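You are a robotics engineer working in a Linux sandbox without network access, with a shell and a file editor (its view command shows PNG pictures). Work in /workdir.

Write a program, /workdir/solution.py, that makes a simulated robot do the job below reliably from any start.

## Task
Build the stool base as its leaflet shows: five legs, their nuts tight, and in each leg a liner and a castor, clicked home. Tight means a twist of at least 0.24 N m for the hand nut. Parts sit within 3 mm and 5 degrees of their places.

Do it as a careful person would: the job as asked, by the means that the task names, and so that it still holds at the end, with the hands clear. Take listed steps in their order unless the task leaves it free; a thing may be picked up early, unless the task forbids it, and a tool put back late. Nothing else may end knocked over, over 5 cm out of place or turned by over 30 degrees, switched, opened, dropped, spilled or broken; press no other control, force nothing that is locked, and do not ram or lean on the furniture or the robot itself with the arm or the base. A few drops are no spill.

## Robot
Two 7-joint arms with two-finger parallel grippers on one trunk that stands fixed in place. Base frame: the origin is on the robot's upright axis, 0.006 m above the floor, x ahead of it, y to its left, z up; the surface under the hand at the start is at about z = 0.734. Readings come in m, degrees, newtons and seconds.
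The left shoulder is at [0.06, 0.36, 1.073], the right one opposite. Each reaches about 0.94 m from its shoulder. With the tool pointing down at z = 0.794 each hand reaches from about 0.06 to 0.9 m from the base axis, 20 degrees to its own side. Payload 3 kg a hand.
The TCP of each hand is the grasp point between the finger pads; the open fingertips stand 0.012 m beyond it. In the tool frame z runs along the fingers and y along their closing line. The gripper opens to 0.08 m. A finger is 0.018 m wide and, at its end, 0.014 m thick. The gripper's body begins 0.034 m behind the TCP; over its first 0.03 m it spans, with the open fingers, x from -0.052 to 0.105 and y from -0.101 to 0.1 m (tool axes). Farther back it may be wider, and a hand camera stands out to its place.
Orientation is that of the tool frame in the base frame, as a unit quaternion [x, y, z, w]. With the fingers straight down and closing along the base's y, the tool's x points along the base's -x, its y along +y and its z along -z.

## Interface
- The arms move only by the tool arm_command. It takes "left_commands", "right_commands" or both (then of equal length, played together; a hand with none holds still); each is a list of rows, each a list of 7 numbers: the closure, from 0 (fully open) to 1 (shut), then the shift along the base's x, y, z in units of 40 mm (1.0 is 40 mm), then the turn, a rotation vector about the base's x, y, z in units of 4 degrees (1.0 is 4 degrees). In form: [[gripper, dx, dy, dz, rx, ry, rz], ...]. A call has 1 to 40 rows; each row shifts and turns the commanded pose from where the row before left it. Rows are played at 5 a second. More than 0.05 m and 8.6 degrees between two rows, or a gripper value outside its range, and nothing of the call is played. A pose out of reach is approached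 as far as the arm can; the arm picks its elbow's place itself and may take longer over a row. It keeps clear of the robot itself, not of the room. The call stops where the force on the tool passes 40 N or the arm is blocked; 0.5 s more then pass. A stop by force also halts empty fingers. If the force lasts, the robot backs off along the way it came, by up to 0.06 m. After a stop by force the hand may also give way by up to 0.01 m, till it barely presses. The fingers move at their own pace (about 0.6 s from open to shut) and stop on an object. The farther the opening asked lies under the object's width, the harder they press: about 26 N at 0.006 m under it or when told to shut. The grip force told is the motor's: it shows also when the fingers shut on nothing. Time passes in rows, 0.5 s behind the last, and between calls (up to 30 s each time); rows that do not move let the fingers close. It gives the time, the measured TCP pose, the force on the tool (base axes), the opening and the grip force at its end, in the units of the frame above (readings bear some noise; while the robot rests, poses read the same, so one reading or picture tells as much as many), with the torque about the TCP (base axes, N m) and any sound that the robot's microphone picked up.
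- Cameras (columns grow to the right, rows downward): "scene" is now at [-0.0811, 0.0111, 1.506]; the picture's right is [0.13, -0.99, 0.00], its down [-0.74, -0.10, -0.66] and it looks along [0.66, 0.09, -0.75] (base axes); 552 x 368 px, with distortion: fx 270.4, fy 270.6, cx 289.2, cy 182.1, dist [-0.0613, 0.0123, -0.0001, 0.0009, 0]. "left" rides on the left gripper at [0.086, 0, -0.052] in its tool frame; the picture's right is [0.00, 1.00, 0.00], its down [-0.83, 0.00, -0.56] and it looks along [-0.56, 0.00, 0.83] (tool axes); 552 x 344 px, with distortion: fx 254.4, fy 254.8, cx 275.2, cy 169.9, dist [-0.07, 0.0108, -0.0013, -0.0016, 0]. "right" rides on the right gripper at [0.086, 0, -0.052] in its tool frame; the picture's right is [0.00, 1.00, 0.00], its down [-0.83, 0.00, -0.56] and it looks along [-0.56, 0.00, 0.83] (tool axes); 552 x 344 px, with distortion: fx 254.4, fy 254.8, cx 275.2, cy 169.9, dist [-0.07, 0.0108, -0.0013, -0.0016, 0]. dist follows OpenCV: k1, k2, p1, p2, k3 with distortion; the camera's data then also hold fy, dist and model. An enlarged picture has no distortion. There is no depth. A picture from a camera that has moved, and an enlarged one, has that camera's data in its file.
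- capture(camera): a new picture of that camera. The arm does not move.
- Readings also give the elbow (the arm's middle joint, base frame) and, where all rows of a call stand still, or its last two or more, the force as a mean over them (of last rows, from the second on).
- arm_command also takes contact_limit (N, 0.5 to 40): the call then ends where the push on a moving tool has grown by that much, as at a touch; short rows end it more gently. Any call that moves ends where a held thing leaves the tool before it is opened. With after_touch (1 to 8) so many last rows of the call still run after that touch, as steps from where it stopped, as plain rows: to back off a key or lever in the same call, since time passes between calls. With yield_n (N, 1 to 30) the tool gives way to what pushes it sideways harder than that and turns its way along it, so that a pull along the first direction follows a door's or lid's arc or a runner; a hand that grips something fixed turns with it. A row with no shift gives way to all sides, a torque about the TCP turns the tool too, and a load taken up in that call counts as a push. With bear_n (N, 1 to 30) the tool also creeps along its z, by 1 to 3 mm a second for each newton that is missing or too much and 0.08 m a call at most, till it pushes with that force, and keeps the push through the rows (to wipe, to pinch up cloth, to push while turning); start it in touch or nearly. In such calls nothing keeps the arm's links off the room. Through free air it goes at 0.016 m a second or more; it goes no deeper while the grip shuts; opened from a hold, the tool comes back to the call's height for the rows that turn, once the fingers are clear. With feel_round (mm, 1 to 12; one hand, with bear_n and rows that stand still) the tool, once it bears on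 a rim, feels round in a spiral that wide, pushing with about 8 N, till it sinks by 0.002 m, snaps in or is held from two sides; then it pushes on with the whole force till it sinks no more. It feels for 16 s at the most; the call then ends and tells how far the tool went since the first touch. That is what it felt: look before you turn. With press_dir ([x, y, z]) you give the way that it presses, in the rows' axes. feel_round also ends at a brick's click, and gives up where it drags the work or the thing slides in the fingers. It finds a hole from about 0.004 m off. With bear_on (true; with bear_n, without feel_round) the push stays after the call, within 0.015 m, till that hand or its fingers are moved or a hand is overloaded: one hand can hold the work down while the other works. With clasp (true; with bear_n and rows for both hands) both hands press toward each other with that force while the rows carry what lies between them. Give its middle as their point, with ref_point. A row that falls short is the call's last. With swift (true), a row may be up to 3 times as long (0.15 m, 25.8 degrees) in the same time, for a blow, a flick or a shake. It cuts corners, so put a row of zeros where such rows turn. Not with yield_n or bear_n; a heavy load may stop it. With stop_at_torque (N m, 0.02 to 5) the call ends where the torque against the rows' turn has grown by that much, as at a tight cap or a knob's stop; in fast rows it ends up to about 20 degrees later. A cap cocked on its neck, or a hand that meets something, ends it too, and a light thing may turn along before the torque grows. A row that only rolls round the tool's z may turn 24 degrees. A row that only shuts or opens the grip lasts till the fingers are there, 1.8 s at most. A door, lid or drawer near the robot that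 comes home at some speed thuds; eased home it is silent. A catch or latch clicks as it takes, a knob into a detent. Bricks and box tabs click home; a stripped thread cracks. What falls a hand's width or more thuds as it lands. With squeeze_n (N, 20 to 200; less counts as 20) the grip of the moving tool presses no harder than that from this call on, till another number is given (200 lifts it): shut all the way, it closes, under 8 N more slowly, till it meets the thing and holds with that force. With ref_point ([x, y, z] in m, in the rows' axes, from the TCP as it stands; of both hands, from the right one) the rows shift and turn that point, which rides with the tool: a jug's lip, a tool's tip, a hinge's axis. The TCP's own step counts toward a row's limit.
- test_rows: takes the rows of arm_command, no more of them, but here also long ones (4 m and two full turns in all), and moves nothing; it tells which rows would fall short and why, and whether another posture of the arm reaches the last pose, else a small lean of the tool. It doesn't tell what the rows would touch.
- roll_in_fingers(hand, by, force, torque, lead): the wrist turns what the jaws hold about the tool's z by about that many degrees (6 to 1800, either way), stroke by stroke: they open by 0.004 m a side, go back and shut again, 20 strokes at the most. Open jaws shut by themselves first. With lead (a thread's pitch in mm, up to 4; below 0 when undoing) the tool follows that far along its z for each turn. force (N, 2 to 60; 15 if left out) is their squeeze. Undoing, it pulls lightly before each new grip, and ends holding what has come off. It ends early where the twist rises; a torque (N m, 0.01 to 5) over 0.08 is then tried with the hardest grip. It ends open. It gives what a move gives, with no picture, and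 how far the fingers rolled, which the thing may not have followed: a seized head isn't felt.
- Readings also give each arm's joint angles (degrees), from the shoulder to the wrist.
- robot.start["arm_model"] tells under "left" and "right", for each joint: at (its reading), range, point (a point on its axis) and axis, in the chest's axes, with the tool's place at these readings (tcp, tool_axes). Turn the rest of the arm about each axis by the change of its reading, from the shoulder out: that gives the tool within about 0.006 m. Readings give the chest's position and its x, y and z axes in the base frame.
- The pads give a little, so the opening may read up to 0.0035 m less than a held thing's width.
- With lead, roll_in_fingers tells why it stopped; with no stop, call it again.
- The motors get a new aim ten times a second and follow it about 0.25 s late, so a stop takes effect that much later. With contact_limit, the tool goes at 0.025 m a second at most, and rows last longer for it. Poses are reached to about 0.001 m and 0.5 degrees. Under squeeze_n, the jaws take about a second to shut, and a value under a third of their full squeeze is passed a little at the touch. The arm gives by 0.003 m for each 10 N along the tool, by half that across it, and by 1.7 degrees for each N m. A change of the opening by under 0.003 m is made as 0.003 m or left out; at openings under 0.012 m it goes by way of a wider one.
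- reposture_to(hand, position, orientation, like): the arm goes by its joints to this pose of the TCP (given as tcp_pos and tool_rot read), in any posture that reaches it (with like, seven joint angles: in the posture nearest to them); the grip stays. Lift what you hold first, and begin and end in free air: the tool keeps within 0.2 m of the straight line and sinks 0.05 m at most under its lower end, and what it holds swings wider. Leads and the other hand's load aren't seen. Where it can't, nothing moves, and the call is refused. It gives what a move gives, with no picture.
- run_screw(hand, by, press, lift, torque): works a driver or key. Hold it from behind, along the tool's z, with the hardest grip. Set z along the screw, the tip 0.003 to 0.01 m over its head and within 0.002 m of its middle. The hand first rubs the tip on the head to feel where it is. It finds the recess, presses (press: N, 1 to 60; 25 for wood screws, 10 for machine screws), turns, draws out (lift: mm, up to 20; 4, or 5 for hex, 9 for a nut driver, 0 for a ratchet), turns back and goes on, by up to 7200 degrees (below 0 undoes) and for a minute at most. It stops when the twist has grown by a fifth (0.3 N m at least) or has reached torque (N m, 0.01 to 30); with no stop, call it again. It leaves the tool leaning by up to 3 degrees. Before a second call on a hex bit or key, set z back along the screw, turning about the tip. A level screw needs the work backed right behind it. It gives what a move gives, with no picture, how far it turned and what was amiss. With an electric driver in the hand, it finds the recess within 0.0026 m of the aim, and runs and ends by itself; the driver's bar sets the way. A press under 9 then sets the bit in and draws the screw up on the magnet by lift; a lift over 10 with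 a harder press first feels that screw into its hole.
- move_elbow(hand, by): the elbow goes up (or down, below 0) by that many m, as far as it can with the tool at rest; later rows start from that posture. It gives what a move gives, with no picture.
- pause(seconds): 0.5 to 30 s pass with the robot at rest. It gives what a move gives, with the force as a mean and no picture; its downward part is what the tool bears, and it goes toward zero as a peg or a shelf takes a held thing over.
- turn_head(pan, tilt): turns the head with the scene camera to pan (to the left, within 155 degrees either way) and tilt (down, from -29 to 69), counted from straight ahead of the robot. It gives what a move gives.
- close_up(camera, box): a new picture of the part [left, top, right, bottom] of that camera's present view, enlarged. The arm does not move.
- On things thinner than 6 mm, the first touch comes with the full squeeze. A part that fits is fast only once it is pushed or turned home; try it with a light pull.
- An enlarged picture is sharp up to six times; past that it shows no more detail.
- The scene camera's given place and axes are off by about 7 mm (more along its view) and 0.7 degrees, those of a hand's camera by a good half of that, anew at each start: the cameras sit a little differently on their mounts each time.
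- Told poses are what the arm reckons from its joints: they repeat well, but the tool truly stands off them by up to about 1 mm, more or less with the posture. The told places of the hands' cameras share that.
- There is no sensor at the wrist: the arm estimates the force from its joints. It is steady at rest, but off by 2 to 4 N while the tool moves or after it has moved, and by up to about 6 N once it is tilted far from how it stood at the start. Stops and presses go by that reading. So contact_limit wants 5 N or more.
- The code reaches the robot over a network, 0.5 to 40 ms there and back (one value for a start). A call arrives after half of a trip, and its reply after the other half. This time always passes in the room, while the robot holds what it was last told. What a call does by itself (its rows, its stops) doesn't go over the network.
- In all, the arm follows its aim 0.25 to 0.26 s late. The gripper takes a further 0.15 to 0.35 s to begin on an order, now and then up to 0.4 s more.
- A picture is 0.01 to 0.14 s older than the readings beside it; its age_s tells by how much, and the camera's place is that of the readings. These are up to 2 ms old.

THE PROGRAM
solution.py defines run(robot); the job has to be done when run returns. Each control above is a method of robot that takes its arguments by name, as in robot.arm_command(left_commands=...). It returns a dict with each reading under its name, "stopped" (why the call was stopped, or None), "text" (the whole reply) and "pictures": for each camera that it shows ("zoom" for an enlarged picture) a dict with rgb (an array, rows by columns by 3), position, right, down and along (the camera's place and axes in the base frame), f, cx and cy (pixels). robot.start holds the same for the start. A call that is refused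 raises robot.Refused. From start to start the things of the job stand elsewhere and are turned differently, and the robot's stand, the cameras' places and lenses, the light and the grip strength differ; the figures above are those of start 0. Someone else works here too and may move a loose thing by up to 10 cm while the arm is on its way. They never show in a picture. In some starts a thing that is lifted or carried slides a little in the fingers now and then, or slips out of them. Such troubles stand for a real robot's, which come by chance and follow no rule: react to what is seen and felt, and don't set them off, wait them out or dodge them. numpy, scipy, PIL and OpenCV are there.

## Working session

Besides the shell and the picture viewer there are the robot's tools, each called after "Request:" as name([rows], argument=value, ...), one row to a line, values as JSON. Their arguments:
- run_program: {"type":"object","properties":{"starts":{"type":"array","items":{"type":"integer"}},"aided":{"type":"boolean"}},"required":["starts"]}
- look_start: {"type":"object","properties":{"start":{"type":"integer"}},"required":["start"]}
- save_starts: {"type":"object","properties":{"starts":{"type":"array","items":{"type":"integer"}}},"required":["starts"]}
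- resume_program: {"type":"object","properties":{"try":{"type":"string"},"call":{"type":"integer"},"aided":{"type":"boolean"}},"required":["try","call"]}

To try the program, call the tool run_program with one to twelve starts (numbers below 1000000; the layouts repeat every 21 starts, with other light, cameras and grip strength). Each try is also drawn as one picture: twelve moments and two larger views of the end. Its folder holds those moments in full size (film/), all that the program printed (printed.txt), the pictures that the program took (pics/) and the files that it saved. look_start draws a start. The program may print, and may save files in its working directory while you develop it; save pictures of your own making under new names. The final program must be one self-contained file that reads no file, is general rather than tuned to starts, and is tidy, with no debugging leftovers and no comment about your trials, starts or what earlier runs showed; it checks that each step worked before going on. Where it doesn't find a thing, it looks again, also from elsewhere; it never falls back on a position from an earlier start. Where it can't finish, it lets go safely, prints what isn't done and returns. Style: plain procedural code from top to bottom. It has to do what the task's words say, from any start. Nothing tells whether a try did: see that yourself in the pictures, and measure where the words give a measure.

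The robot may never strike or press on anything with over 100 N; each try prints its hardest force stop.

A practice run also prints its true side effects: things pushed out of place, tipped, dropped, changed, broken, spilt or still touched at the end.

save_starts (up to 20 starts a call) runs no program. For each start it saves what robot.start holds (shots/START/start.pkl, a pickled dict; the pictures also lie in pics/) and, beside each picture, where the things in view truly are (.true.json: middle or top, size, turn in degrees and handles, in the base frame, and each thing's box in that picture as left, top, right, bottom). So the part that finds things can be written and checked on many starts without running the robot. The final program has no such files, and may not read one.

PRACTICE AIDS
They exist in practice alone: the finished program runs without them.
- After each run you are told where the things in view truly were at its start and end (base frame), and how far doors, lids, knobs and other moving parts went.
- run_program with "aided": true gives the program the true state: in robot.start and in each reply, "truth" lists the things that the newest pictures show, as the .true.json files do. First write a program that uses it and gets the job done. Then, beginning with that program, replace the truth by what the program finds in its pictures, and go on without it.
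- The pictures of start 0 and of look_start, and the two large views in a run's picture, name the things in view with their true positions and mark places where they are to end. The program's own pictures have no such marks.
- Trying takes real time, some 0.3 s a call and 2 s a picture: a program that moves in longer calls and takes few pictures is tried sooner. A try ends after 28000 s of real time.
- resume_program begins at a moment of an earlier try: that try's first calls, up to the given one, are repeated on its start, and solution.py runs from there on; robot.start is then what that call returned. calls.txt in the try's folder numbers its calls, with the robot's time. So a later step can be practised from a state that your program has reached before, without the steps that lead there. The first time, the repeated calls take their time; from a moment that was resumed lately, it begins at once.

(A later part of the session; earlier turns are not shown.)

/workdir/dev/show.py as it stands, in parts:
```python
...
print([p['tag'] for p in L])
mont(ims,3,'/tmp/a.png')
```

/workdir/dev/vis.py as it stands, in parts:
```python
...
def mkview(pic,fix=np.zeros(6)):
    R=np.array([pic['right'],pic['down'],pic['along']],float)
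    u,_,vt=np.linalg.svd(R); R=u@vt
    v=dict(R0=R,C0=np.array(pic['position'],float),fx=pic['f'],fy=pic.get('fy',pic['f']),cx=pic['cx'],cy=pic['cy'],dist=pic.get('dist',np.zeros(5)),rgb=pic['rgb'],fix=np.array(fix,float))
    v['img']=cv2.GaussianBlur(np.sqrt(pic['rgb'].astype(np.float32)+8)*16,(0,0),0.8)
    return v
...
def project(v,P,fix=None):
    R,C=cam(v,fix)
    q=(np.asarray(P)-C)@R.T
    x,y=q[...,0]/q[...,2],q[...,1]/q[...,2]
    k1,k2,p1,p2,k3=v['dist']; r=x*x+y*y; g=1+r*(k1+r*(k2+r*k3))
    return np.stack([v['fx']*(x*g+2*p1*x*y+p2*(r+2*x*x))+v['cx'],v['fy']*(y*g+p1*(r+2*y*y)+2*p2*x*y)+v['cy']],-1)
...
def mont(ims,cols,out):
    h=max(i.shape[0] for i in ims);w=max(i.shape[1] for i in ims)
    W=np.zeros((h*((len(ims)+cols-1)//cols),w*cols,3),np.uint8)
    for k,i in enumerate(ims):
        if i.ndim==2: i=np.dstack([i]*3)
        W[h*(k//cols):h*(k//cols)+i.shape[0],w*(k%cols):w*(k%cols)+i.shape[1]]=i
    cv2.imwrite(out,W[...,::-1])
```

Request:
run_program(starts=[37,38,39,40,41], aided=true)

```text
start 37: the program ran to its end; ended at 48 s after 54 calls; force stops 0; side effects: none; picture: runs/014_start37/film.png
truly, at the start (base frame, m): stool leg middle [0.431, -0.309, 0.758], turned -92.0 degrees; socket liner middle [0.45, 0.39, 0.766], turned -92.0 degrees; stool leg middle [0.501, -0.311, 0.758], turned -92.0 degrees; socket liner middle [0.526, 0.388, 0.766], turned -92.0 degrees; stool leg middle [0.571, -0.312, 0.758], turned -92.0 degrees; socket liner middle [0.602, 0.385, 0.766], turned -92.0 degrees; stool leg middle [0.653, -0.213, 0.758], turned 83.0 degrees; socket liner middle [0.677, 0.383, 0.766], turned -92.0 degrees; stool leg middle [0.744, -0.201, 0.758], turned 78.0 degrees; socket liner middle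 [0.753, 0.381, 0.766], turned -92.0 degrees; hand nut middle [0.448, 0.331, 0.778], turned -92.0 degrees; new castor middle [0.579, 0.186, 0.768], turned 118.0 degrees; hand nut middle [0.524, 0.329, 0.778], turned -92.0 degrees; new castor middle [0.433, 0.61, 0.772], turned -92.0 degrees; hand nut middle [0.6, 0.327, 0.778], turned -92.0 degrees; new castor middle [0.618, 0.448, 0.787], turned -92.0 degrees
truly, at the end (base frame, m): socket liner middle [0.45, 0.39, 0.766], turned -92.0 degrees; socket liner middle [0.526, 0.388, 0.766], turned -92.0 degrees; socket liner middle [0.602, 0.385, 0.766], turned -92.0 degrees; socket liner middle [0.753, 0.381, 0.766], turned -92.0 degrees; hand nut middle [0.448, 0.331, 0.778], turned -92.0 degrees; new castor middle [0.579, 0.186, 0.768], turned 118.0 degrees; hand nut middle [0.524, 0.329, 0.778], turned -92.0 degrees; new castor middle [0.433, 0.61, 0.772], turned -92.0 degrees; hand nut middle [0.6, 0.327, 0.778], turned -92.0 degrees; new castor middle [0.618, 0.448, 0.787], turned -92.0 degrees; hand nut middle [0.676, 0.324, 0.778], turned -92.0 degrees; new castor middle [0.729, 0.202, 0.768], turned 39.0 degrees; hand nut middle [0.752, 0.322, 0.778], turned -92.0 degrees; new castor middle [0.634, 0.26, 0.768], turned 142.0 degrees; glass cloth middle [0.766, 0.638, 0.743], its own corners [[0.598, 0.763, 0.736], [0.589, 0.515, 0.737], [0.937, 0.507, 0.739], [0.941, 0.759, 0.739]], 69% lying open; lever middle [0.567, -0.643, 0.771], turned -92.0 degrees
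wall 25748.742996931076
wall 25800.498173713684

start 38: the program ran to its end; ended at 50 s after 57 calls; force stops 0; side effects: none; picture: runs/014_start38/film.png
truly, at the start (base frame, m): stool leg middle [0.463, -0.122, 0.769], turned 77.0 degrees; socket liner middle [0.552, 0.424, 0.78], turned -95.0 degrees; stool leg middle [0.569, -0.199, 0.772], turned -100.0 degrees; socket liner middle [0.628, 0.418, 0.78], turned -95.0 degrees; stool leg middle [0.637, -0.284, 0.772], turned -95.0 degrees; socket liner middle [0.703, 0.412, 0.78], turned -95.0 degrees; stool leg middle [0.706, -0.289, 0.772], turned -95.0 degrees; socket liner middle [0.779, 0.406, 0.78], turned -95.0 degrees; stool leg middle [0.863, -0.302, 0.772], turned 168.0 degrees; socket liner middle [0.855, 0.4, 0.78], turned -95.0 degrees; hand nut middle [0.547, 0.365, 0.792], turned -95.0 degrees; new castor middle [0.576, 0.294, 0.782], turned 165.0 degrees; hand nut middle [0.623, 0.359, 0.792], turned -95.0 degrees; new castor middle [0.676, 0.497, 0.797], turned -163.0 degrees; hand nut middle [0.699, 0.353, 0.792], turned -95.0 degrees; new castor middle [0.536, 0.169, 0.782], turned 173.0 degrees
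truly, at the end (base frame, m): socket liner middle [0.552, 0.424, 0.78], turned -95.0 degrees; socket liner middle [0.628, 0.418, 0.78], turned -95.0 degrees; socket liner middle [0.703, 0.412, 0.78], turned -95.0 degrees; socket liner middle [0.779, 0.406, 0.78], turned -95.0 degrees; hand nut middle [0.547, 0.365, 0.792], turned -95.0 degrees; new castor middle [0.576, 0.294, 0.782], turned 165.0 degrees; hand nut middle [0.623, 0.359, 0.792], turned -95.0 degrees; new castor middle [0.676, 0.497, 0.797], turned -163.0 degrees; hand nut middle [0.699, 0.353, 0.792], turned -95.0 degrees; new castor middle [0.536, 0.169, 0.782], turned 173.0 degrees; hand nut middle [0.775, 0.347, 0.792], turned -95.0 degrees; new castor middle [0.85, 0.243, 0.782], turned 110.0 degrees; hand nut middle [0.85, 0.341, 0.792], turned -95.0 degrees; new castor middle [0.949, 0.274, 0.782], turned 63.0 degrees; glass cloth middle [0.881, 0.656, 0.757], its own corners [[0.719, 0.789, 0.75], [0.698, 0.542, 0.751], [1.045, 0.516, 0.753], [1.062, 0.767, 0.753]], 69% lying open; lever middle [0.616, -0.614, 0.785], turned -95.0 degrees
wall 25769.956473112106
wall 25818.33700656891

start 39: the program ran to its end; ended at 52 s after 55 calls; force stops 0; side effects: none; picture: runs/014_start39/film.png
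truly, at the start (base frame, m): stool leg middle [0.367, -0.379, 0.754], turned -85.0 degrees; socket liner middle [0.31, 0.317, 0.762], turned -85.0 degrees; stool leg middle [0.436, -0.373, 0.754], turned -85.0 degrees; socket liner middle [0.386, 0.323, 0.762], turned -85.0 degrees; stool leg middle [0.506, -0.368, 0.754], turned -85.0 degrees; socket liner middle [0.461, 0.33, 0.762], turned -85.0 degrees; stool leg middle [0.575, -0.242, 0.754], turned 80.0 degrees; socket liner middle [0.537, 0.336, 0.762], turned -85.0 degrees; stool leg middle [0.758, -0.229, 0.754], turned -75.0 degrees; socket liner middle [0.613, 0.342, 0.762], turned -85.0 degrees; hand nut middle [0.315, 0.258, 0.775], turned -85.0 degrees; new castor middle [0.446, 0.497, 0.748], turned 67.0 degrees; hand nut middle [0.39, 0.265, 0.775], turned -85.0 degrees; new castor middle [0.343, 0.204, 0.765], turned 134.0 degrees; hand nut middle [0.466, 0.271, 0.775], turned -85.0 degrees; new castor middle [0.471, 0.394, 0.783], turned -85.0 degrees
truly, at the end (base frame, m): socket liner middle [0.31, 0.317, 0.762], turned -85.0 degrees; socket liner middle [0.386, 0.323, 0.762], turned -85.0 degrees; socket liner middle [0.461, 0.33, 0.762], turned -85.0 degrees; socket liner middle [0.613, 0.342, 0.762], turned -85.0 degrees; hand nut middle [0.315, 0.258, 0.775], turned -85.0 degrees; new castor middle [0.446, 0.497, 0.748], turned 67.0 degrees; hand nut middle [0.39, 0.265, 0.775], turned -85.0 degrees; new castor middle [0.343, 0.204, 0.765], turned 134.0 degrees; hand nut middle [0.466, 0.271, 0.775], turned -85.0 degrees; new castor middle [0.471, 0.394, 0.783], turned -85.0 degrees; hand nut middle [0.542, 0.277, 0.775], turned -85.0 degrees; new castor middle [0.529, 0.139, 0.765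], turned 55.0 degrees; hand nut middle [0.618, 0.283, 0.775], turned -85.0 degrees; new castor middle [0.696, 0.372, 0.765], turned -39.0 degrees; glass cloth middle [0.598, 0.598, 0.739], its own corners [[0.417, 0.705, 0.732], [0.439, 0.455, 0.733], [0.782, 0.487, 0.736], [0.759, 0.737, 0.735]], 69% lying open; lever middle [0.538, -0.697, 0.767], turned -85.0 degrees
wall 25748.79546880722
wall 25802.06763935089

start 40: the program ran to its end; ended at 48 s after 57 calls; force stops 0; side effects: none; picture: runs/014_start40/film.png
truly, at the start (base frame, m): stool leg middle [0.437, -0.214, 0.774], turned -92.0 degrees; socket liner middle [0.46, 0.484, 0.782], turned -92.0 degrees; stool leg middle [0.507, -0.216, 0.774], turned -92.0 degrees; socket liner middle [0.536, 0.482, 0.782], turned -92.0 degrees; stool leg middle [0.577, -0.218, 0.774], turned -92.0 degrees; socket liner middle [0.612, 0.479, 0.782], turned -92.0 degrees; stool leg middle [0.647, -0.221, 0.774], turned -92.0 degrees; socket liner middle [0.688, 0.477, 0.782], turned -92.0 degrees; stool leg middle [0.809, -0.175, 0.774], turned 3.0 degrees; socket liner middle [0.764, 0.474, 0.782], turned -92.0 degrees; hand nut middle [0.458, 0.425, 0.794], turned -92.0 degrees; new castor middle [0.456, 0.63, 0.772], turned -57.0 degrees; hand nut middle [0.534, 0.423, 0.794], turned -92.0 degrees; new castor middle [0.495, 0.221, 0.784], turned -177.0 degrees; hand nut middle [0.61, 0.42, 0.794], turned -92.0 degrees; new castor middle [0.461, 0.358, 0.784], turned -41.0 degrees
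truly, at the end (base frame, m): socket liner middle [0.46, 0.484, 0.782], turned -92.0 degrees; socket liner middle [0.536, 0.482, 0.782], turned -92.0 degrees; socket liner middle [0.612, 0.479, 0.782], turned -92.0 degrees; socket liner middle [0.688, 0.477, 0.782], turned -92.0 degrees; socket liner middle [0.764, 0.474, 0.782], turned -92.0 degrees; hand nut middle [0.458, 0.425, 0.794], turned -92.0 degrees; new castor middle [0.456, 0.63, 0.772], turned -57.0 degrees; hand nut middle [0.534, 0.423, 0.794], turned -92.0 degrees; new castor middle [0.495, 0.221, 0.784], turned -177.0 degrees; hand nut middle [0.61, 0.42, 0.794], turned -92.0 degrees; new castor middle [0.461, 0.358, 0.784], turned -41.0 degrees; hand nut middle [0.686, 0.418, 0.794], turned -92.0 degrees; new castor middle [0.828, 0.372, 0.784], turned -179.0 degrees; hand nut middle [0.762, 0.415, 0.794], turned -92.0 degrees; new castor middle [0.738, 0.326, 0.784], turned -164.0 degrees; glass cloth middle [0.778, 0.731, 0.759], its own corners [[0.611, 0.857, 0.752], [0.6, 0.609, 0.753], [0.948, 0.599, 0.755], [0.954, 0.851, 0.755]], 69% lying open
wall 25748.705364465714
wall 25800.92228293419

start 41: the program ran to its end; ended at 47 s after 53 calls; force stops 0; side effects: none; picture: runs/014_start41/film.png
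truly, at the start (base frame, m): stool leg middle [0.381, -0.262, 0.762], turned 107.0 degrees; socket liner middle [0.326, 0.414, 0.77], turned -84.0 degrees; stool leg middle [0.478, -0.197, 0.762], turned -83.0 degrees; socket liner middle [0.402, 0.422, 0.77], turned -84.0 degrees; stool leg middle [0.538, -0.266, 0.762], turned -84.0 degrees; socket liner middle [0.477, 0.43, 0.77], turned -84.0 degrees; stool leg middle [0.608, -0.259, 0.762], turned -84.0 degrees; socket liner middle [0.553, 0.437, 0.77], turned -84.0 degrees; stool leg middle [0.761, -0.134, 0.762], turned 163.0 degrees; socket liner middle [0.628, 0.445, 0.77], turned -84.0 degrees; hand nut middle [0.332, 0.355, 0.783], turned -84.0 degrees; new castor middle [0.377, 0.223, 0.773], turned 91.0 degrees; hand nut middle [0.408, 0.363, 0.783], turned -84.0 degrees; new castor middle [0.429, 0.254, 0.773], turned -76.0 degrees; hand nut middle [0.483, 0.371, 0.783], turned -84.0 degrees; new castor middle [0.485, 0.494, 0.792], turned -84.0 degrees
truly, at the end (base frame, m): socket liner middle [0.326, 0.414, 0.77], turned -84.0 degrees; socket liner middle [0.402, 0.422, 0.77], turned -84.0 degrees; socket liner middle [0.477, 0.43, 0.77], turned -84.0 degrees; socket liner middle [0.553, 0.437, 0.77], turned -84.0 degrees; socket liner middle [0.628, 0.445, 0.77], turned -84.0 degrees; hand nut middle [0.332, 0.355, 0.783], turned -84.0 degrees; new castor middle [0.377, 0.223, 0.773], turned 91.0 degrees; hand nut middle [0.408, 0.363, 0.783], turned -84.0 degrees; new castor middle [0.429, 0.254, 0.773], turned -76.0 degrees; hand nut middle [0.483, 0.371, 0.783], turned -84.0 degrees; new castor middle [0.485, 0.494, 0.792], turned -84.0 degrees; hand nut middle [0.559, 0.379, 0.783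], turned -84.0 degrees; new castor middle [0.561, 0.502, 0.792], turned -84.0 degrees; hand nut middle [0.634, 0.387, 0.783], turned -84.0 degrees; new castor middle [0.669, 0.286, 0.773], turned 104.0 degrees; glass cloth middle [0.607, 0.702, 0.747], its own corners [[0.424, 0.804, 0.741], [0.448, 0.557, 0.741], [0.794, 0.594, 0.744], [0.765, 0.844, 0.744]], 69% lying open
wall 25748.55127763748
wall 25799.268404960632
```

```bash
cd /workdir/dev; python3 - <<'E'
import pickle,numpy as np
from vis import *
H=pickle.load(open('hubs.pkl','rb'))
for s in range(19): 
    d=np.array(H[s+21])-H[s]
    if abs(d[:2]).max()>0.003: print(s,np.round(H[s],3),np.round(H[s+21],3))
for r in('005','009','011'):
    L=pickle.load(open(f'../runs/{r}_start0/log.pkl','rb'))
    print(r,[(i,p['tag'],p['cam'][0],int(p['f'])) for i,p in enumerate(L)])
E
```

```text
2 [ 0.744  0.15   0.752 -0.003] [ 0.644  0.05   0.752 -0.003]
7 [0.573 0.087 0.75  0.092] [0.673 0.096 0.756 0.092]
18 [0.533 0.098 0.752 0.082] [ 0.541 -0.002  0.742  0.082]
005 [(0, 'hub', 'l', 254), (1, 'hub', 'l', 421), (2, 'hub', 'l', 254), (3, 'hub', 'l', 421), (4, 'hub', 'l', 254), (5, 'hub', 'l', 421), (6, 'hub', 'l', 254), (7, 'hub', 'l', 421), (8, 'hub', 'l', 254), (9, 'hub', 'l', 421), (10, 'hub', 'l', 254), (11, 'hub', 'l', 421), (12, 'hub', 'l', 254), (13, 'hub', 'l', 421), (14, 'hub', 'l', 254), (15, 'hub', 'l', 421), (16, 'rack', 'l', 254), (17, 'rack', 'l', 572), (18, 'rack', 'l', 254), (19, 'rack', 'l', 572), (20, 'rack', 'l', 254), (21, 'rack', 'l', 572), (22, 'rack', 'l', 254), (23, 'rack', 'l', 572), (24, 'rack', 'l', 254), (25, 'rack', 'l', 572), (26, 'rack', 'l', 254), (27, 'rack', 'l', 572), (28, 'rack', 'l', 254), (29, 'rack', 'l', 572), (30, 'rack', 'l', 254), (31, 'rack', 'l', 572), (32, 'leg', 'r', 254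), (33, 'leg', 'r', 421), (34, 'leg', 'r', 254), (35, 'leg', 'r', 421), (36, 'leg', 'r', 254), (37, 'leg', 'r', 421), (38, 'leg', 'r', 254), (39, 'leg', 'r', 421), (40, 'leg', 'r', 254), (41, 'leg', 'r', 421)]
009 [(0, '', 'r', 254), (1, '', 'r', 254), (2, '', 'r', 254), (3, '', 'r', 254), (4, '', 'r', 254), (5, '', 'l', 254), (6, '', 'l', 254), (7, '', 'l', 254), (8, '', 'l', 254), (9, '', 'l', 254), (10, '', 'l', 254), (11, '', 'l', 254), (12, '', 'l', 254), (13, '', 'l', 254), (14, '', 'l', 254), (15, '', 'l', 254), (16, '', 'l', 254), (17, '', 'l', 254), (18, '', 'l', 254), (19, '', 'l', 254), (20, '', 'l', 254), (21, 'grip', 'r', 421), (22, 'grip', 'r', 421), (23, 'grip', 'r', 421)]
011 [(0, '', 'l', 565), (1, '', 'l', 571)]
```

```bash
cd /workdir/dev; python3 - <<'E'
import pickle,numpy as np,glob
from vis import *
ims=[]
for d in sorted(glob.glob('../runs/01[34]_*')):
    L=pickle.load(open(d+'/log.pkl','rb'))
    seen=set()
    for p in L:
        if p['tag']=='castor':
            v=mkview(p)
            T=[t for t in p['truth'] if t['name']=='new castor']
            if not T: continue
            t=min(T,key=lambda t:np.linalg.norm(project(v,t['centre'])-[276,173]))
            if abs(t['tilt']-90)>2 and t['tilt']!=3 and tuple(t['centre']) not in seen:
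                seen.add(tuple(t['centre']))
                im=p['rgb'][:,70:484].copy(); cv2.putText(im,d[-2:]+' t%d'%t['tilt'],(5,20),0,0.7,(255,255,0),2); ims.append(im)
mont(ims,4,'/tmp/a.png')
E
```

```text
(no output)
```

View /tmp/a.png

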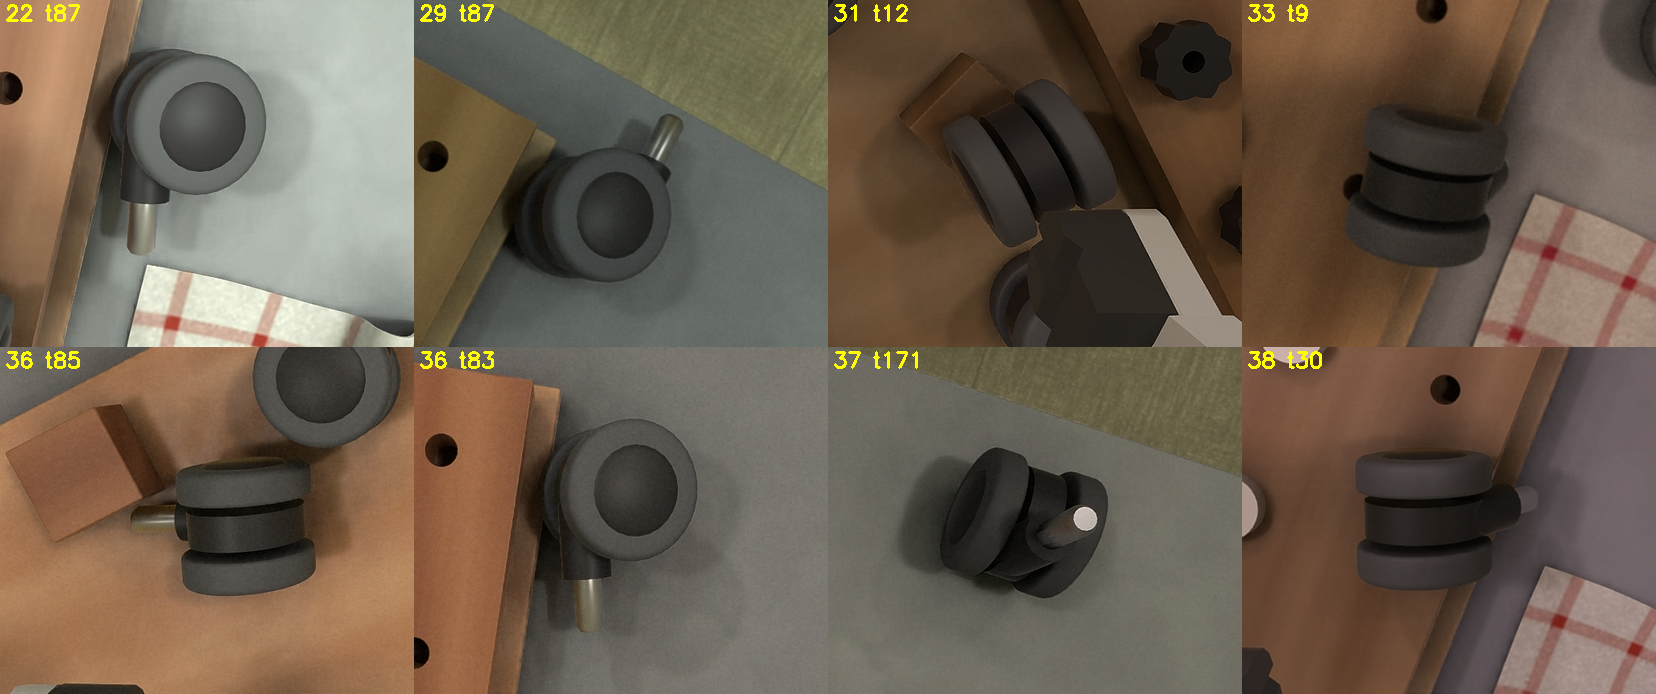

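```bash
cd /workdir/dev; python3 - <<'E'
import pickle,numpy as np,glob
from vis import *
L=pickle.load(open('../runs/005_start0/log.pkl','rb'))
M=pickle.load(open('../runs/011_start0/log.pkl','rb'))
ims=[L[i]['rgb'] for i in (17,19,21,23,25,27,29,31,33,35)]+[m['rgb'] for m in M]
mont(ims,3,'/tmp/a.png')
E
```

```text
(no output)
```

View /tmp/a.png

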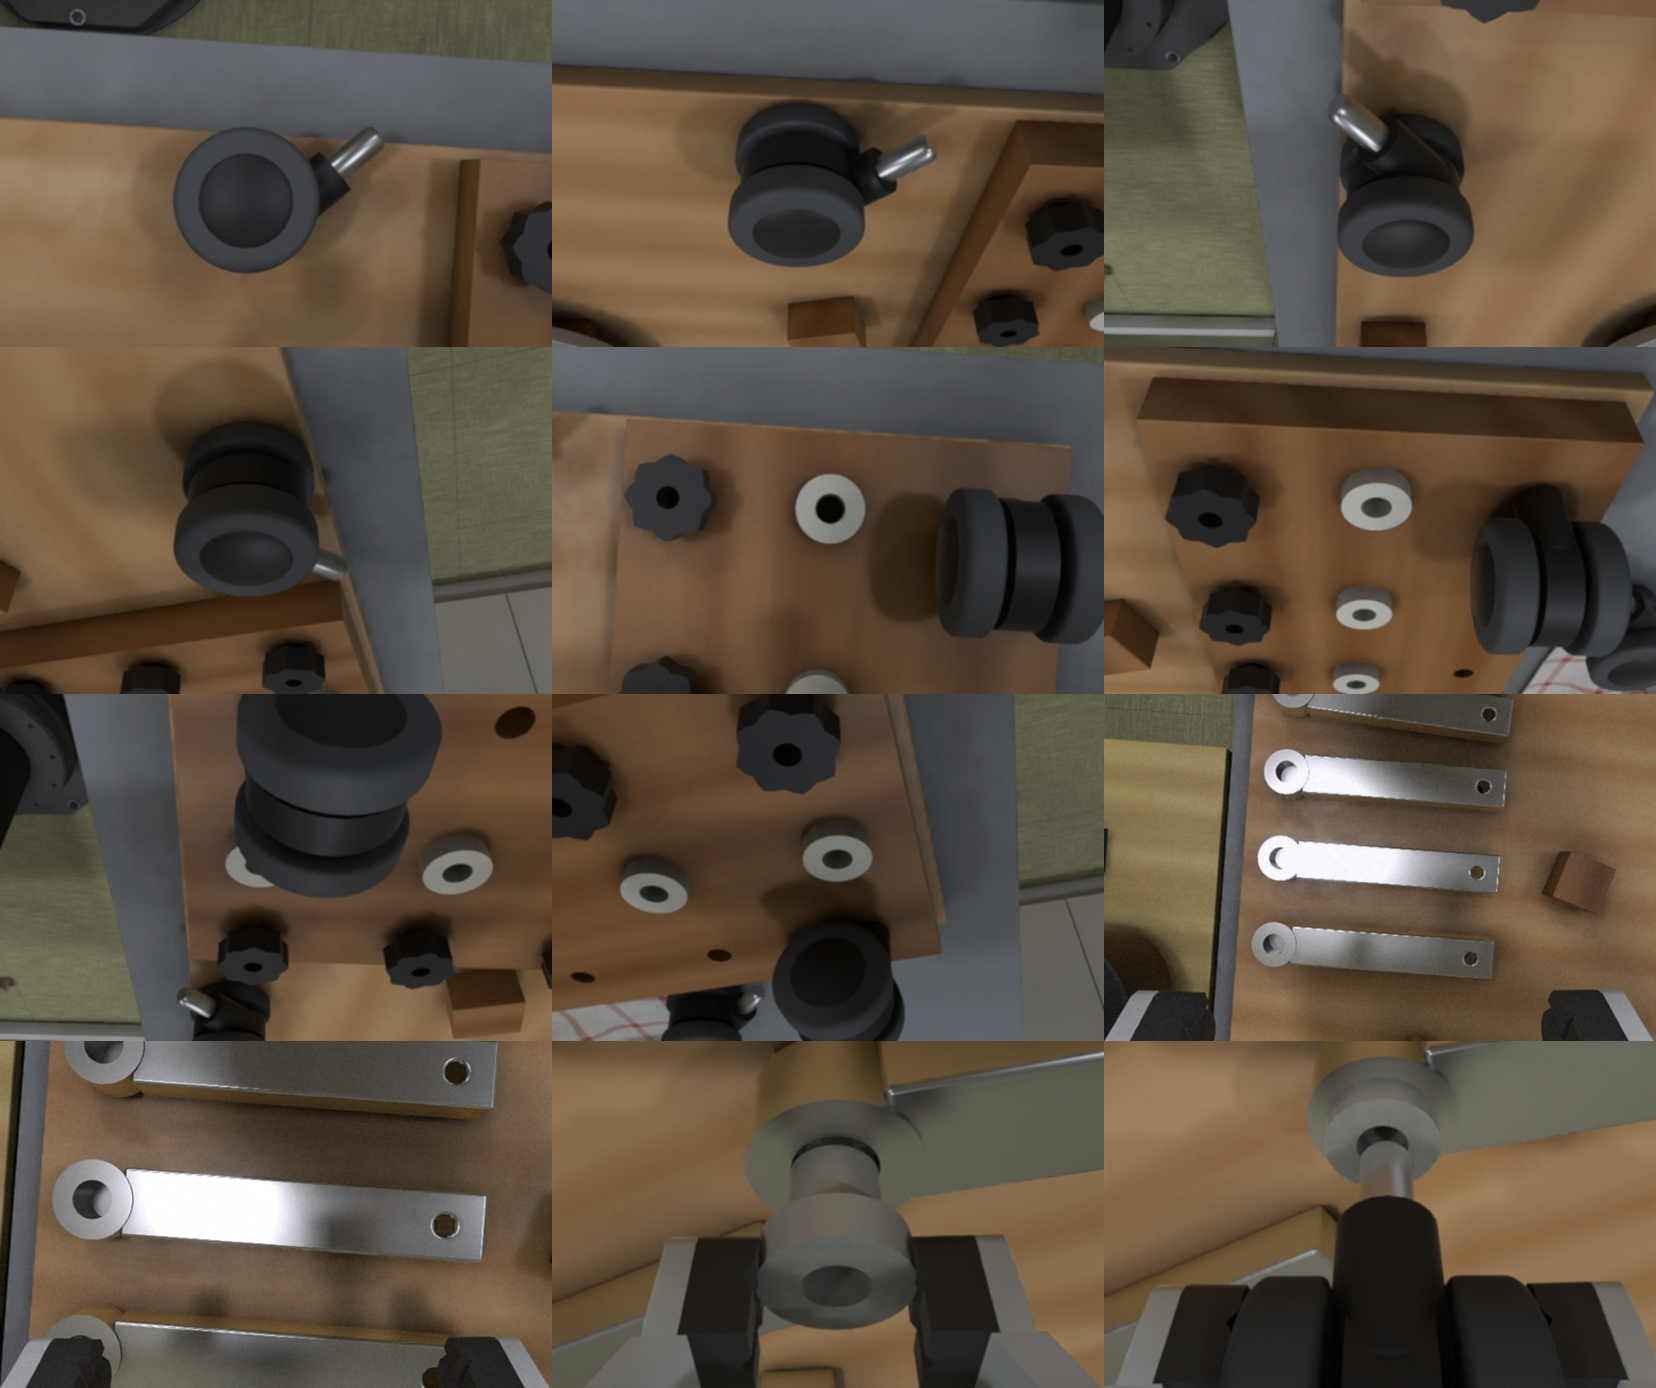

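```bash
mkdir -p /workdir/src; cd /workdir/src; cat > s1_shapes.py <<'E'
"""Builds the stool base: five legs, then five hand nuts, five liners and five castors.

The hub and the parts are found by fitting their shapes to the edges in the pictures. For each
seat the program looks over the table, plans a grasp that suits both the part and the seat (by way
of a free spot where no single grasp does), measures the part in the hand, and feels it home.

Poses are 4 x 4 matrices in the base frame, lengths are in m and angles in degrees.
"""
from itertools import product

import cv2
import numpy as np
from numpy.linalg import inv, norm
from scipy.spatial.transform import Rotation

HANDS = ("left", "right")
STEPS = ("leg", "nut", "liner", "castor")
UP = np.array([0.0, 0.0, 1.0])

READINGS = {}   # the robot's latest readings
ARMS = {}       # for each hand: its kinematics, its commanded pose and what it holds
CAMERAS = {}    # for each camera: its lens, its mount and the error of that mount
THINGS = []     # all that lies on the table: kind, pose and, once fitted, the number of its seat


# ---------------------------------------------------------------- geometry

def frame(x=0.0, y=0.0, z=0.0, roll=0.0, pitch=0.0, yaw=0.0):
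    pose = np.eye(4)
    pose[:3, :3] = Rotation.from_euler("xyz", [roll, pitch, yaw], degrees=True).as_matrix()
    pose[:3, 3] = x, y, z
    return pose


def shifted(pose, shift):
    pose = pose.copy()
    pose[..., :3, 3] += shift
    return pose


def moved(pose, twist):
    """The pose shifted by twist[:3] and turned about its origin by twist[3:] (radians)."""
    pose = shifted(pose, twist[:3])
    pose[:3, :3] = Rotation.from_rotvec(twist[3:]).as_matrix() @ pose[:3, :3]
    return pose


def twist_to(start, end):
    turn = Rotation.from_matrix(end[..., :3, :3] @ np.swapaxes(start[..., :3, :3], -1, -2))
    return np.concatenate([end[..., :3, 3] - start[..., :3, 3], turn.as_rotvec()], -1)


def apply(pose, points):
    points = np.asarray(points, float)
    origin = pose[..., None, :3, 3] if points.ndim > 1 else pose[..., :3, 3]
    return points @ np.swapaxes(pose[..., :3, :3], -1, -2) + origin


def unit(vectors):
    return vectors / np.maximum(norm(vectors, axis=-1, keepdims=True), 1e-12)


def heading(vector):
    return np.degrees(np.arctan2(vector[..., 1], vector[..., 0]))


def box(pose, x, y, z):
    return pose, (x / 2, y / 2, z / 2, 0, 0)


def rod(pose, radius, length, bevel=0.0):
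    return pose, (radius, radius, length / 2, 1, bevel)


def pack(solids):
    """Boxes and rods as two arrays: frames, and rows of (half sizes, is round, bevel)."""
    return np.array([s[0] for s in solids]).reshape(-1, 4, 4), np.array([s[1] for s in solids]).reshape(-1, 5)


def placed(pose, solids):
    return [(pose @ place, size) for place, size in solids]


def distance(points, solids):
    """How far each point is from the nearest solid; below zero inside."""
    nearest = np.full(points.shape[:-1], 1.0)
    for place, (x, y, z, is_round, bevel) in solids:
        local = np.abs((points - place[:3, 3]) @ place[:3, :3])
        if is_round:
            over = [np.hypot(local[..., 0], local[..., 1]) - x + bevel, local[..., 2] - z + bevel]
        else:
            over = [local[..., 0] - x, local[..., 1] - y, local[..., 2] - z]
        outside = np.sqrt(sum(np.maximum(o, 0) ** 2 for o in over))
        nearest = np.minimum(nearest, outside + np.minimum(np.maximum.reduce(over), 0) - bevel)
    return nearest


def hidden(points, eye, solids, grow):
    """Which points the solids, grown by that much, hide from the eye."""
    frames, sizes = pack(solids)
    half = (sizes[:, :3] - 0.3 * sizes[:, 4:] + grow)[:, None]
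    start = (points - frames[:, None, :3, 3]) @ frames[:, :3, :3]
    ray = (eye - points) @ frames[:, :3, :3] + 1e-12
    enter = ((-np.sign(ray) * half - start) / ray).max(-1)
    leave = ((np.sign(ray) * half - start) / ray).min(-1)
    flat = (ray[..., :2] ** 2).sum(-1)
    middle = -(start * ray)[..., :2].sum(-1) / flat
    chord = middle ** 2 - ((start[..., :2] ** 2).sum(-1) - half[..., 0] ** 2) / flat
    chord = np.where(sizes[:, 3:4] > 0, np.sqrt(np.maximum(chord, 0)), np.inf)
    return (np.maximum(enter, middle - chord).clip(0, 1) < np.minimum(leave, middle + chord).clip(0, 1)).any(0)


def circle(pose, radius, pitch=0.002):
    """Points and tangents along a circle."""
    angle = np.linspace(0, 2 * np.pi, max(12, int(2 * np.pi * radius / pitch)), endpoint=False)
    radial = np.c_[np.cos(angle), np.sin(angle), 0 * angle]
    return np.c_[apply(pose, radius * radial), np.cross(UP, radial) @ pose[:3, :3].T]


def line(a, b, pitch=0.002):
    """Points and tangents along a straight edge."""
    count = max(1, int(norm(b - a) / pitch))
    return np.c_[a + (b - a) * (np.arange(count)[:, None] + 0.5) / count, np.tile(unit(b - a), (count, 1))]


def sharp_edges(solids, pitch):
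    edges = [np.zeros((0, 6))]
    for place, (x, y, z, is_round, bevel) in solids:
        if not is_round:
            corners = apply(place, list(product((-x, x), (-y, y), (-z, z))))
            edges += [line(corners[i], corners[i | b], pitch) for i in range(8) for b in (1, 2, 4) if not i & b]
        elif not bevel:
            edges += [circle(place @ frame(z=end), x, pitch) for end in (-z, z)]
    return np.vstack(edges)


def skin(solids, pitch):
    """Points spread over the surfaces of the solids."""
    points = []
    for place, (x, y, z, is_round, _) in solids:
        grid = np.array(list(product(*(np.linspace(-1, 1, int(2 * h / pitch) + 2 + is_round) for h in (x, y, z)))))
        grid = grid[np.abs(grid).max(1) == 1]
        if is_round:
            grid[:, :2] = unit(grid[:, :2]) * np.abs(grid[:, :2]).max(1, keepdims=True)
        points.append(apply(place, grid * (x, y, z)))
    return np.vstack(points)


# ---------------------------------------------------------------- the kit

def shape(solids, marks=(), pitch=0.002, plain=True, **facts):
    """A thing's solids and its edges: those of the solids (if plain) and the marks, such as holes."""
    drawn = solids if plain else []
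    return dict(solids=solids, rods=[s for s in drawn if s[1][3]], pitch=pitch,
                edges=np.vstack([sharp_edges(drawn, pitch), *marks]), **facts)


def nut_edges():
    rim = [apply(frame(yaw=22.5 * i), (0.0138 if i % 2 else 0.016, 0, 0)) for i in range(17)]
    edges = [line(corner - 0.0085 * UP, corner + 0.0085 * UP, 0.005) for corner in rim[:16:2]]
    for z in (-0.0085, 0.0085):
        edges += [line(a + z * UP, b + z * UP) for a, b in zip(rim, rim[1:])] + [circle(frame(z=z), 0.004, 0.001)]
    return edges


# The jig's and the hub's origins lie on the hub's axis in the board's top, x away from the robot.
SPOKES = [frame(yaw=180 + 72 * k) for k in range(5)]
TABLE_Z = -0.012

# For the parts: the nose is the point that enters first, and it is home so deep below the seat's mouth.
SHAPES = {
    "jig": shape(
        [box(frame(-0.015, -0.02, -0.006), 0.45, 0.92, 0.012), box(frame(-0.0505, 0.3425, 0.012), 0.361, 0.175, 0.024)]
        + [box(spoke @ frame(0.205, 0, 0.012), 0.04, 0.04, 0.024) for spoke in SPOKES], pitch=0.008),
    "hub": shape(
        [rod(frame(z=0.02), 0.0797, 0.008), rod(frame(z=0.034), 0.0311, 0.021)]
        + [rod(spoke @ frame(0.055, 0, 0.042), 0.004, 0.036) for spoke in SPOKES]
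        + [box(spoke @ frame(0.059, y, 0.0275), 0.034, 0.003, 0.007) for spoke in SPOKES for y in (-0.0195, 0.0195)],
        [circle(frame(z=0.0445), 0.0245)], pitch=0.004, radius=0.085, grain=0.004),
    "leg": shape(
        [box(frame(-0.016, 0, -0.001), 0.164, 0.031, 0.022), rod(frame(0.08), 0.018, 0.024)],
        [circle(frame(0.08, 0, 0.012), 0.0087, 0.001), circle(frame(-0.08, 0, 0.01), 0.005, 0.001)],
        pitch=0.003, radius=0.1, grain=0.0025, nose=(-0.08, 0, -0.012), depth=0.036),
    "nut": shape(
        [rod(frame(), 0.0143, 0.017)], nut_edges(), plain=False,
        radius=0.018, grain=0.0016, nose=(0, 0, -0.0085), depth=0.0065),
    "liner": shape(
        [rod(frame(), 0.013, 0.008), rod(frame(z=-0.012), 0.008, 0.016)],
        [circle(frame(z=z), 0.0055, 0.001) for z in (0.004, -0.02)],
        pitch=0.001, radius=0.021, grain=0.0016, nose=(0, 0, -0.02), depth=0.016),
    "castor": shape(
        [rod(frame(y=y, roll=90), 0.025, 0.013, 0.003) for y in (-0.016, 0.016)]
        + [rod(frame(roll=90), 0.022, 0.015), rod(frame(-0.014, 0, -0.015), 0.009, 0.03),
           rod(frame(-0.014, 0, -0.041), 0.005, 0.022)],
        [circle(frame(y=y, roll=90), 0.016) for y in (-0.0225, 0.0225)],
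        radius=0.055, grain=0.002, nose=(-0.014, 0, -0.052), depth=0.022),
}


def hand_solids(opening):
    """The gripper in its tool frame: the two fingers' tips and shafts, then body, camera and wrist."""
    sides = (-1, 1)
    return ([box(frame(0, s * (opening / 2 + 0.007), 0.002), 0.018, 0.014, 0.02) for s in sides]
            + [box(frame(0, s * (opening / 2 + 0.0135), -0.019, roll=s * 25), 0.02, 0.014, 0.032) for s in sides]
            + [box(frame(z=-0.044), 0.044, 0.202, 0.02), box(frame(z=-0.08), 0.064, 0.202, 0.052),
               box(frame(-0.0415, 0, -0.063), 0.023, 0.034, 0.038),
               box(frame(0.093, 0, -0.065, pitch=-34), 0.025, 0.042, 0.027),
               box(frame(0.058, 0, -0.085, pitch=-15), 0.06, 0.03, 0.02),
               rod(frame(z=-0.18), 0.046, 0.15), rod(frame(z=-0.13), 0.08, 0.04)])


def solids_of(things):
    return [solid for thing in things for solid in placed(thing["pose"], SHAPES[thing["kind"]]["solids"])]


def others(*things):
    return [thing for thing in THINGS if not any(thing is t for t in things)]


def the(kind, seat=None):
    return next((t for t in THINGS if t["kind"] == kind and t.get("seat") == seat), None)


def loose(*kinds):
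    return [t for t in THINGS if t["kind"] in kinds and t.get("seat") is None]


def spot(thing):
    return thing["pose"][:3, 3]

E
cat > s2_vision.py <<'E'

# ---------------------------------------------------------------- pictures and edges

def camera_pose(picture):
    pose = frame(*picture["position"])
    pose[:3, :3] = Rotation.from_matrix(np.array([picture[k] for k in ("right", "down", "along")]).T).as_matrix()
    return pose


def make_view(camera, picture, screens=()):
    """An enlarged picture made ready for fitting. Screens are solids that stand in its way."""
    image = cv2.GaussianBlur(16 * np.sqrt(picture["rgb"].astype(np.float32) + 8), (0, 0), 0.9)
    noise = np.median(norm(image[1:] - image[:-1], axis=2))
    return dict(camera=camera, told=camera_pose(picture), image=image, noise=noise, f=picture["f"],
                centre=np.array([picture["cx"], picture["cy"]]), screens=list(screens))


def eye_of(view):
    return view["told"] @ CAMERAS[view["camera"]]["error"]


def project(view, points):
    local = apply(inv(eye_of(view)), points)
    return view["f"] * local[..., :2] / np.maximum(local[..., 2:], 1e-3) + view["centre"]


def rays(view, pixels):
    return unit(np.c_[(pixels - view["centre"]) / view["f"], np.ones(len(pixels))]) @ eye_of(view)[:3, :3].T


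def on_level(view, pixels, z):
    eye, ray = eye_of(view)[:3, 3], rays(view, pixels)
    return eye + ray * (z - eye[2]) / np.minimum(ray[:, 2:], -1e-3)


def in_picture(view, pixels, margin=4):
    return ((pixels > margin) & (pixels < np.array(view["image"].shape[1::-1]) - 1 - margin)).all(-1)


def outline(kind, eye):
    """Points and tangents of the edges that a thing shows to an eye, both in its own frame."""
    model = SHAPES[kind]
    edges = [model["edges"]]
    for place, (radius, _, half, _, bevel) in model["rods"]:
        middle, axis = place[:3, 3], place[:3, 2] * (half - bevel)
        side = unit(np.cross(axis, eye - middle)) * radius
        for sign in (-1, 1):
            edges.append(line(middle + sign * side - axis, middle + sign * side + axis, 0.0012))
            if bevel:
                rim = circle(shifted(place, sign * axis), radius - bevel, model["pitch"])
                out = unit(np.cross(rim[:, 3:], eye - rim[:, :3]))
                out *= np.sign((out * (rim[:, :3] - middle - sign * axis)).sum(1, keepdims=True))
                rim[:, :3] += bevel * out
                edges.append(rim[sign * out @ place[:3, 2] > -0.02])
    edges = np.vstack(edges)
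    return edges[~hidden(edges[:, :3], eye, model["solids"], -0.0001)]


def visible_edges(view, thing, screens):
    pose, eye = thing["pose"], eye_of(view)[:3, 3]
    edges = outline(thing["kind"], apply(inv(pose), eye))
    points, tangents = apply(pose, edges[:, :3]), edges[:, 3:] @ pose[:3, :3].T
    keep = in_picture(view, project(view, points)) & (np.abs((tangents * unit(points - eye)).sum(1)) < 0.95)
    keep[keep] = ~hidden(points[keep], eye, screens, 0.001)
    return points[keep], tangents[keep]


def match_edges(view, points, tangents, reach):
    """Looks for each model edge within reach across it. Gives directions, gaps along them and weights."""
    eye = eye_of(view)[:3, 3]
    pixels = project(view, points)
    along = unit(project(view, points + 1e-4 * tangents) - pixels)
    across = along[:, ::-1] * (-1, 1)
    normals = unit(np.cross(points - eye, tangents))
    gain = ((project(view, points + 1e-4 * normals) - pixels) * across).sum(1) / 1e-4
    span = max(2.0, np.ceil(reach * np.median(np.abs(gain))))
    offsets = np.arange(-span - 1, span + 1.1, 0.5)
    profile = 0
    for slide in (-2, 0, 2):
        grid = ((pixels + slide * along)[:, None] + across[:, None] * offsets[:, None]).astype(np.float32)
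        profile += cv2.remap(view["image"], grid, None, cv2.INTER_CUBIC, borderMode=cv2.BORDER_REPLICATE) / 3
    slope = norm(profile[:, 2:] - profile[:, :-2], axis=2)
    before, here, after = slope[:, :-2], slope[:, 1:-1], slope[:, 2:]
    strength = np.maximum(here - 1.5 * view["noise"], 0)
    strength = strength / (strength + 3) * (here >= before) * (here >= after)
    best = np.arange(len(points)), (strength * np.exp(-(offsets[2:-2] / span) ** 2)).argmax(1)
    peak = 0.25 * (before - after)[best] / np.minimum((before - 2 * here + after)[best], -1e-6)
    return normals, (offsets[2:-2][best[1]] + peak.clip(-0.5, 0.5)) / gain, strength[best], 1 / np.abs(gain)


def screens_for(view, thing, things):
    """The solids that may hide some of the thing in this view."""
    solids = solids_of([t for t in things if t is not thing])
    frames, sizes = pack(solids)
    sight = unit(spot(thing) - eye_of(view)[:3, 3])
    off = norm(np.cross(frames[:, :3, 3] - spot(thing), sight), axis=1) - norm(sizes[:, :3], axis=1)
    return view["screens"] + [s for s, o in zip(solids, off) if o < SHAPES[thing["kind"]].get("radius", 1)]


def fit(things, views, slack, around, reaches=(0.004, 0.003, 0.002, 0.001, 0.001), axes=np.eye(3), calibrate=()):
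    """Moves the things till their edges lie on those in the views; the things around may hide them.

    Slack is how far each may be off at first: shifts and turns, along and about the axes. The mounts
    of the cameras in calibrate are fitted too. Each thing gets a score, the share of its edges found,
    and the number of edge points seen.
    """
    first = [thing["pose"] for thing in things]
    size = 6 * (len(things) + len(calibrate))
    scale = np.kron(np.eye(2), axes) / np.r_[slack[:3], np.radians(slack[3:])]
    prior = np.diag(np.tile([0.005] * 3 + [0.01] * 3, size // 6) ** -2.0)
    prior[:6 * len(things), :6 * len(things)] = np.kron(np.eye(len(things)), scale @ scale.T)
    screens = [[screens_for(view, thing, around) for view in views] for thing in things]
    for reach in reaches:
        rows = [np.zeros((0, size + 4))]
        for (i, thing), (j, view) in product(enumerate(things), enumerate(views)):
            points, tangents = visible_edges(view, thing, screens[i][j])
            if len(points) < 8:
                continue
            normals, gaps, strength, pixel = match_edges(view, points, tangents, reach)
            slopes = np.zeros((len(points), size // 6, 6))
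            slopes[:, i] = np.c_[normals, np.cross(points - spot(thing), normals)]
            if view["camera"] in calibrate:
                eye = eye_of(view)
                slopes[:, len(things) + calibrate.index(view["camera"])] = -np.c_[
                    normals @ eye[:3, :3], np.cross(points - eye[:3, 3], normals) @ eye[:3, :3]]
            blur = np.hypot(0.4 * pixel, 0.0002)
            rows.append(np.c_[slopes.reshape(-1, size), gaps, strength, blur, np.full(len(points), i)])
        rows = np.vstack(rows)
        slopes, (gaps, strength, blur, owner) = rows[:, :size], rows[:, size:].T
        drift = np.concatenate([twist_to(a, thing["pose"]) for a, thing in zip(first, things)]
                               + [twist_to(np.eye(4), CAMERAS[camera]["error"]) for camera in calibrate])
        step = np.zeros(size)
        for _ in range(6):
            weight = strength / (2 * blur) ** 2 / (1 + ((gaps - slopes @ step) / np.maximum(reach / 4, blur)) ** 2)
            step = np.linalg.solve((slopes.T * weight) @ slopes + prior, slopes.T @ (weight * gaps) - prior @ drift)
        found = strength * np.exp(-((gaps - slopes @ step) / (3 * blur)) ** 2)
        for i, (thing, twist) in enumerate(zip(things, step.reshape(-1, 6))):
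            seen = np.sum(owner == i)
            thing.update(pose=moved(thing["pose"], twist), seen=seen, score=found[owner == i].sum() / (seen + 5))
        for camera, twist in zip(calibrate, step.reshape(-1, 6)[len(things):]):
            CAMERAS[camera]["error"] = CAMERAS[camera]["error"] @ moved(np.eye(4), twist)

E
cat > ../dev/t0.py <<'E'
import sys,pickle,glob,time,os
os.environ['OMP_NUM_THREADS']='1';os.environ['OPENBLAS_NUM_THREADS']='1'
for f in sorted(glob.glob('/workdir/src/s[1-9]*.py')): exec(compile(open(f).read(),f,'exec'))
from vis import mont
np.set_printoptions(precision=2,suppress=True,linewidth=200)
def reset():
    THINGS.clear()
    for c in('scene','left','right'): CAMERAS[c]=dict(error=np.eye(4))
def load(d):
    L=pickle.load(open(d+'/log.pkl','rb')); V=[]
    for p in L:
        if 'dist' in p and np.any(p['dist']):
            K=np.array([[p['f'],0,p['cx']],[0,p['fy'],p['cy']],[0,0,1]]);K2=K.copy();K2[1,1]=K[0,0]
            p=dict(p,rgb=cv2.undistort(p['rgb'],K,np.array(p['dist'],float),None,K2),wide=True)
        scr=[]
        if p['cam']!='scene':
            T=frame(*p['tcp'][0]);T[:3,:3]=p['tcp'][1]; scr=placed(T,hand_solids(p['opening'])[:5])
        v=make_view(p['cam'],p,scr); v.update(tag=p['tag'],rgb=p['rgb'],truth=p['truth'],wide=p.get('wide',False),tcp=T if scr else None); V.append(v)
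    return V
def jig_truth(V):
    T=[t for v in V for t in v['truth'] if t['name']=='socket liner']
    l=np.array(sorted(t['centre'] for t in T)); yaw=heading(l[-1]-l[0])
    return frame(*l[0],yaw=yaw)@frame(0.2028,-0.3365,-0.02)
def draw(v,things,around=None,sc=2,col=(0,255,0),gam=1):
    im=cv2.resize(v['rgb'],None,fx=sc,fy=sc,interpolation=cv2.INTER_CUBIC)
    if gam!=1: im=(255*(im/255)**gam).astype(np.uint8)
    for t in things:
        P,_=visible_edges(v,t,screens_for(v,t,THINGS if around is None else around))
        for p in project(v,P): 
            x,y=int(round((p[0]+.5)*sc-.5)),int(round((p[1]+.5)*sc-.5))
            if sc>=2: cv2.circle(im,(x,y),1,col,-1)
            else: im[y,x]=col
    return im
RUNS=sorted(glob.glob('/workdir/runs/01[234]_*'))
def tw(T): 
    t=twist_to(np.eye(4),T); return np.r_[t[:3]*1000,np.degrees(t[3:])]
E
cd ../dev; cat > t1.py <<'E'
exec(open('t0.py').read())
reset(); V=load('../runs/013_start22'); J=jig_truth(V)
hub=dict(kind='hub',pose=J); jig=dict(kind='jig',pose=J); THINGS[:]=[hub,jig]
HV=[v for v in V if v['tag'] in('hub','shub')]
t=time.time()
fit([hub],HV,(.01,.01,.01,.01,.01,3),THINGS,(.01,.008,.006,.004,.003,.002,.001,.001),calibrate=('left','right','scene'))
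print(time.time()-t,hub['score'],tw(inv(J)@hub['pose']),[tw(c['error']) for c in CAMERAS.values()])
HV=[v for v in V if v['tag'] in('hub','shub','tile','hubw')]
jig['pose']=hub['pose']
fit([hub,jig],HV,(.01,.01,.01,.01,.01,3),THINGS,(.004,.003,.002,.001,.001),calibrate=('left','right','scene'))
print(time.time()-t,hub['score'],jig['score'],tw(inv(J)@hub['pose']),tw(inv(J)@jig['pose']),[tw(c['error']) for c in CAMERAS.values()])
mont([draw(V[i],THINGS,sc=1.5) for i in(1,2,7,8,10,11)],2,'/tmp/a.png')
E
python3 t1.py
```

```text
0.8194849491119385 0.6361614228124085 [ 1.55 -0.19  0.29  0.   -0.    0.01] [array([ -3.2 , -11.64,  -0.44,  -0.87,   0.08,   0.27]), array([ 6.53,  6.04,  1.64, -0.53,  0.53, -0.46]), array([ 0.89,  2.69,  7.37,  0.05, -0.02, -0.15])]
2.08855938911438 0.6027654975768201 0.5385857920102353 [ 1.58 -0.23  0.12  0.   -0.01 -0.02] [ 1.68  0.    0.14 -0.    0.01 -0.09] [array([  1.64, -11.01,   3.12,  -0.84,  -0.15,   0.21]), array([ 6.7 ,  6.23,  1.55, -0.5 ,  0.5 , -0.41]), array([ 1.01,  2.72,  7.39,  0.06, -0.04, -0.13])]
```

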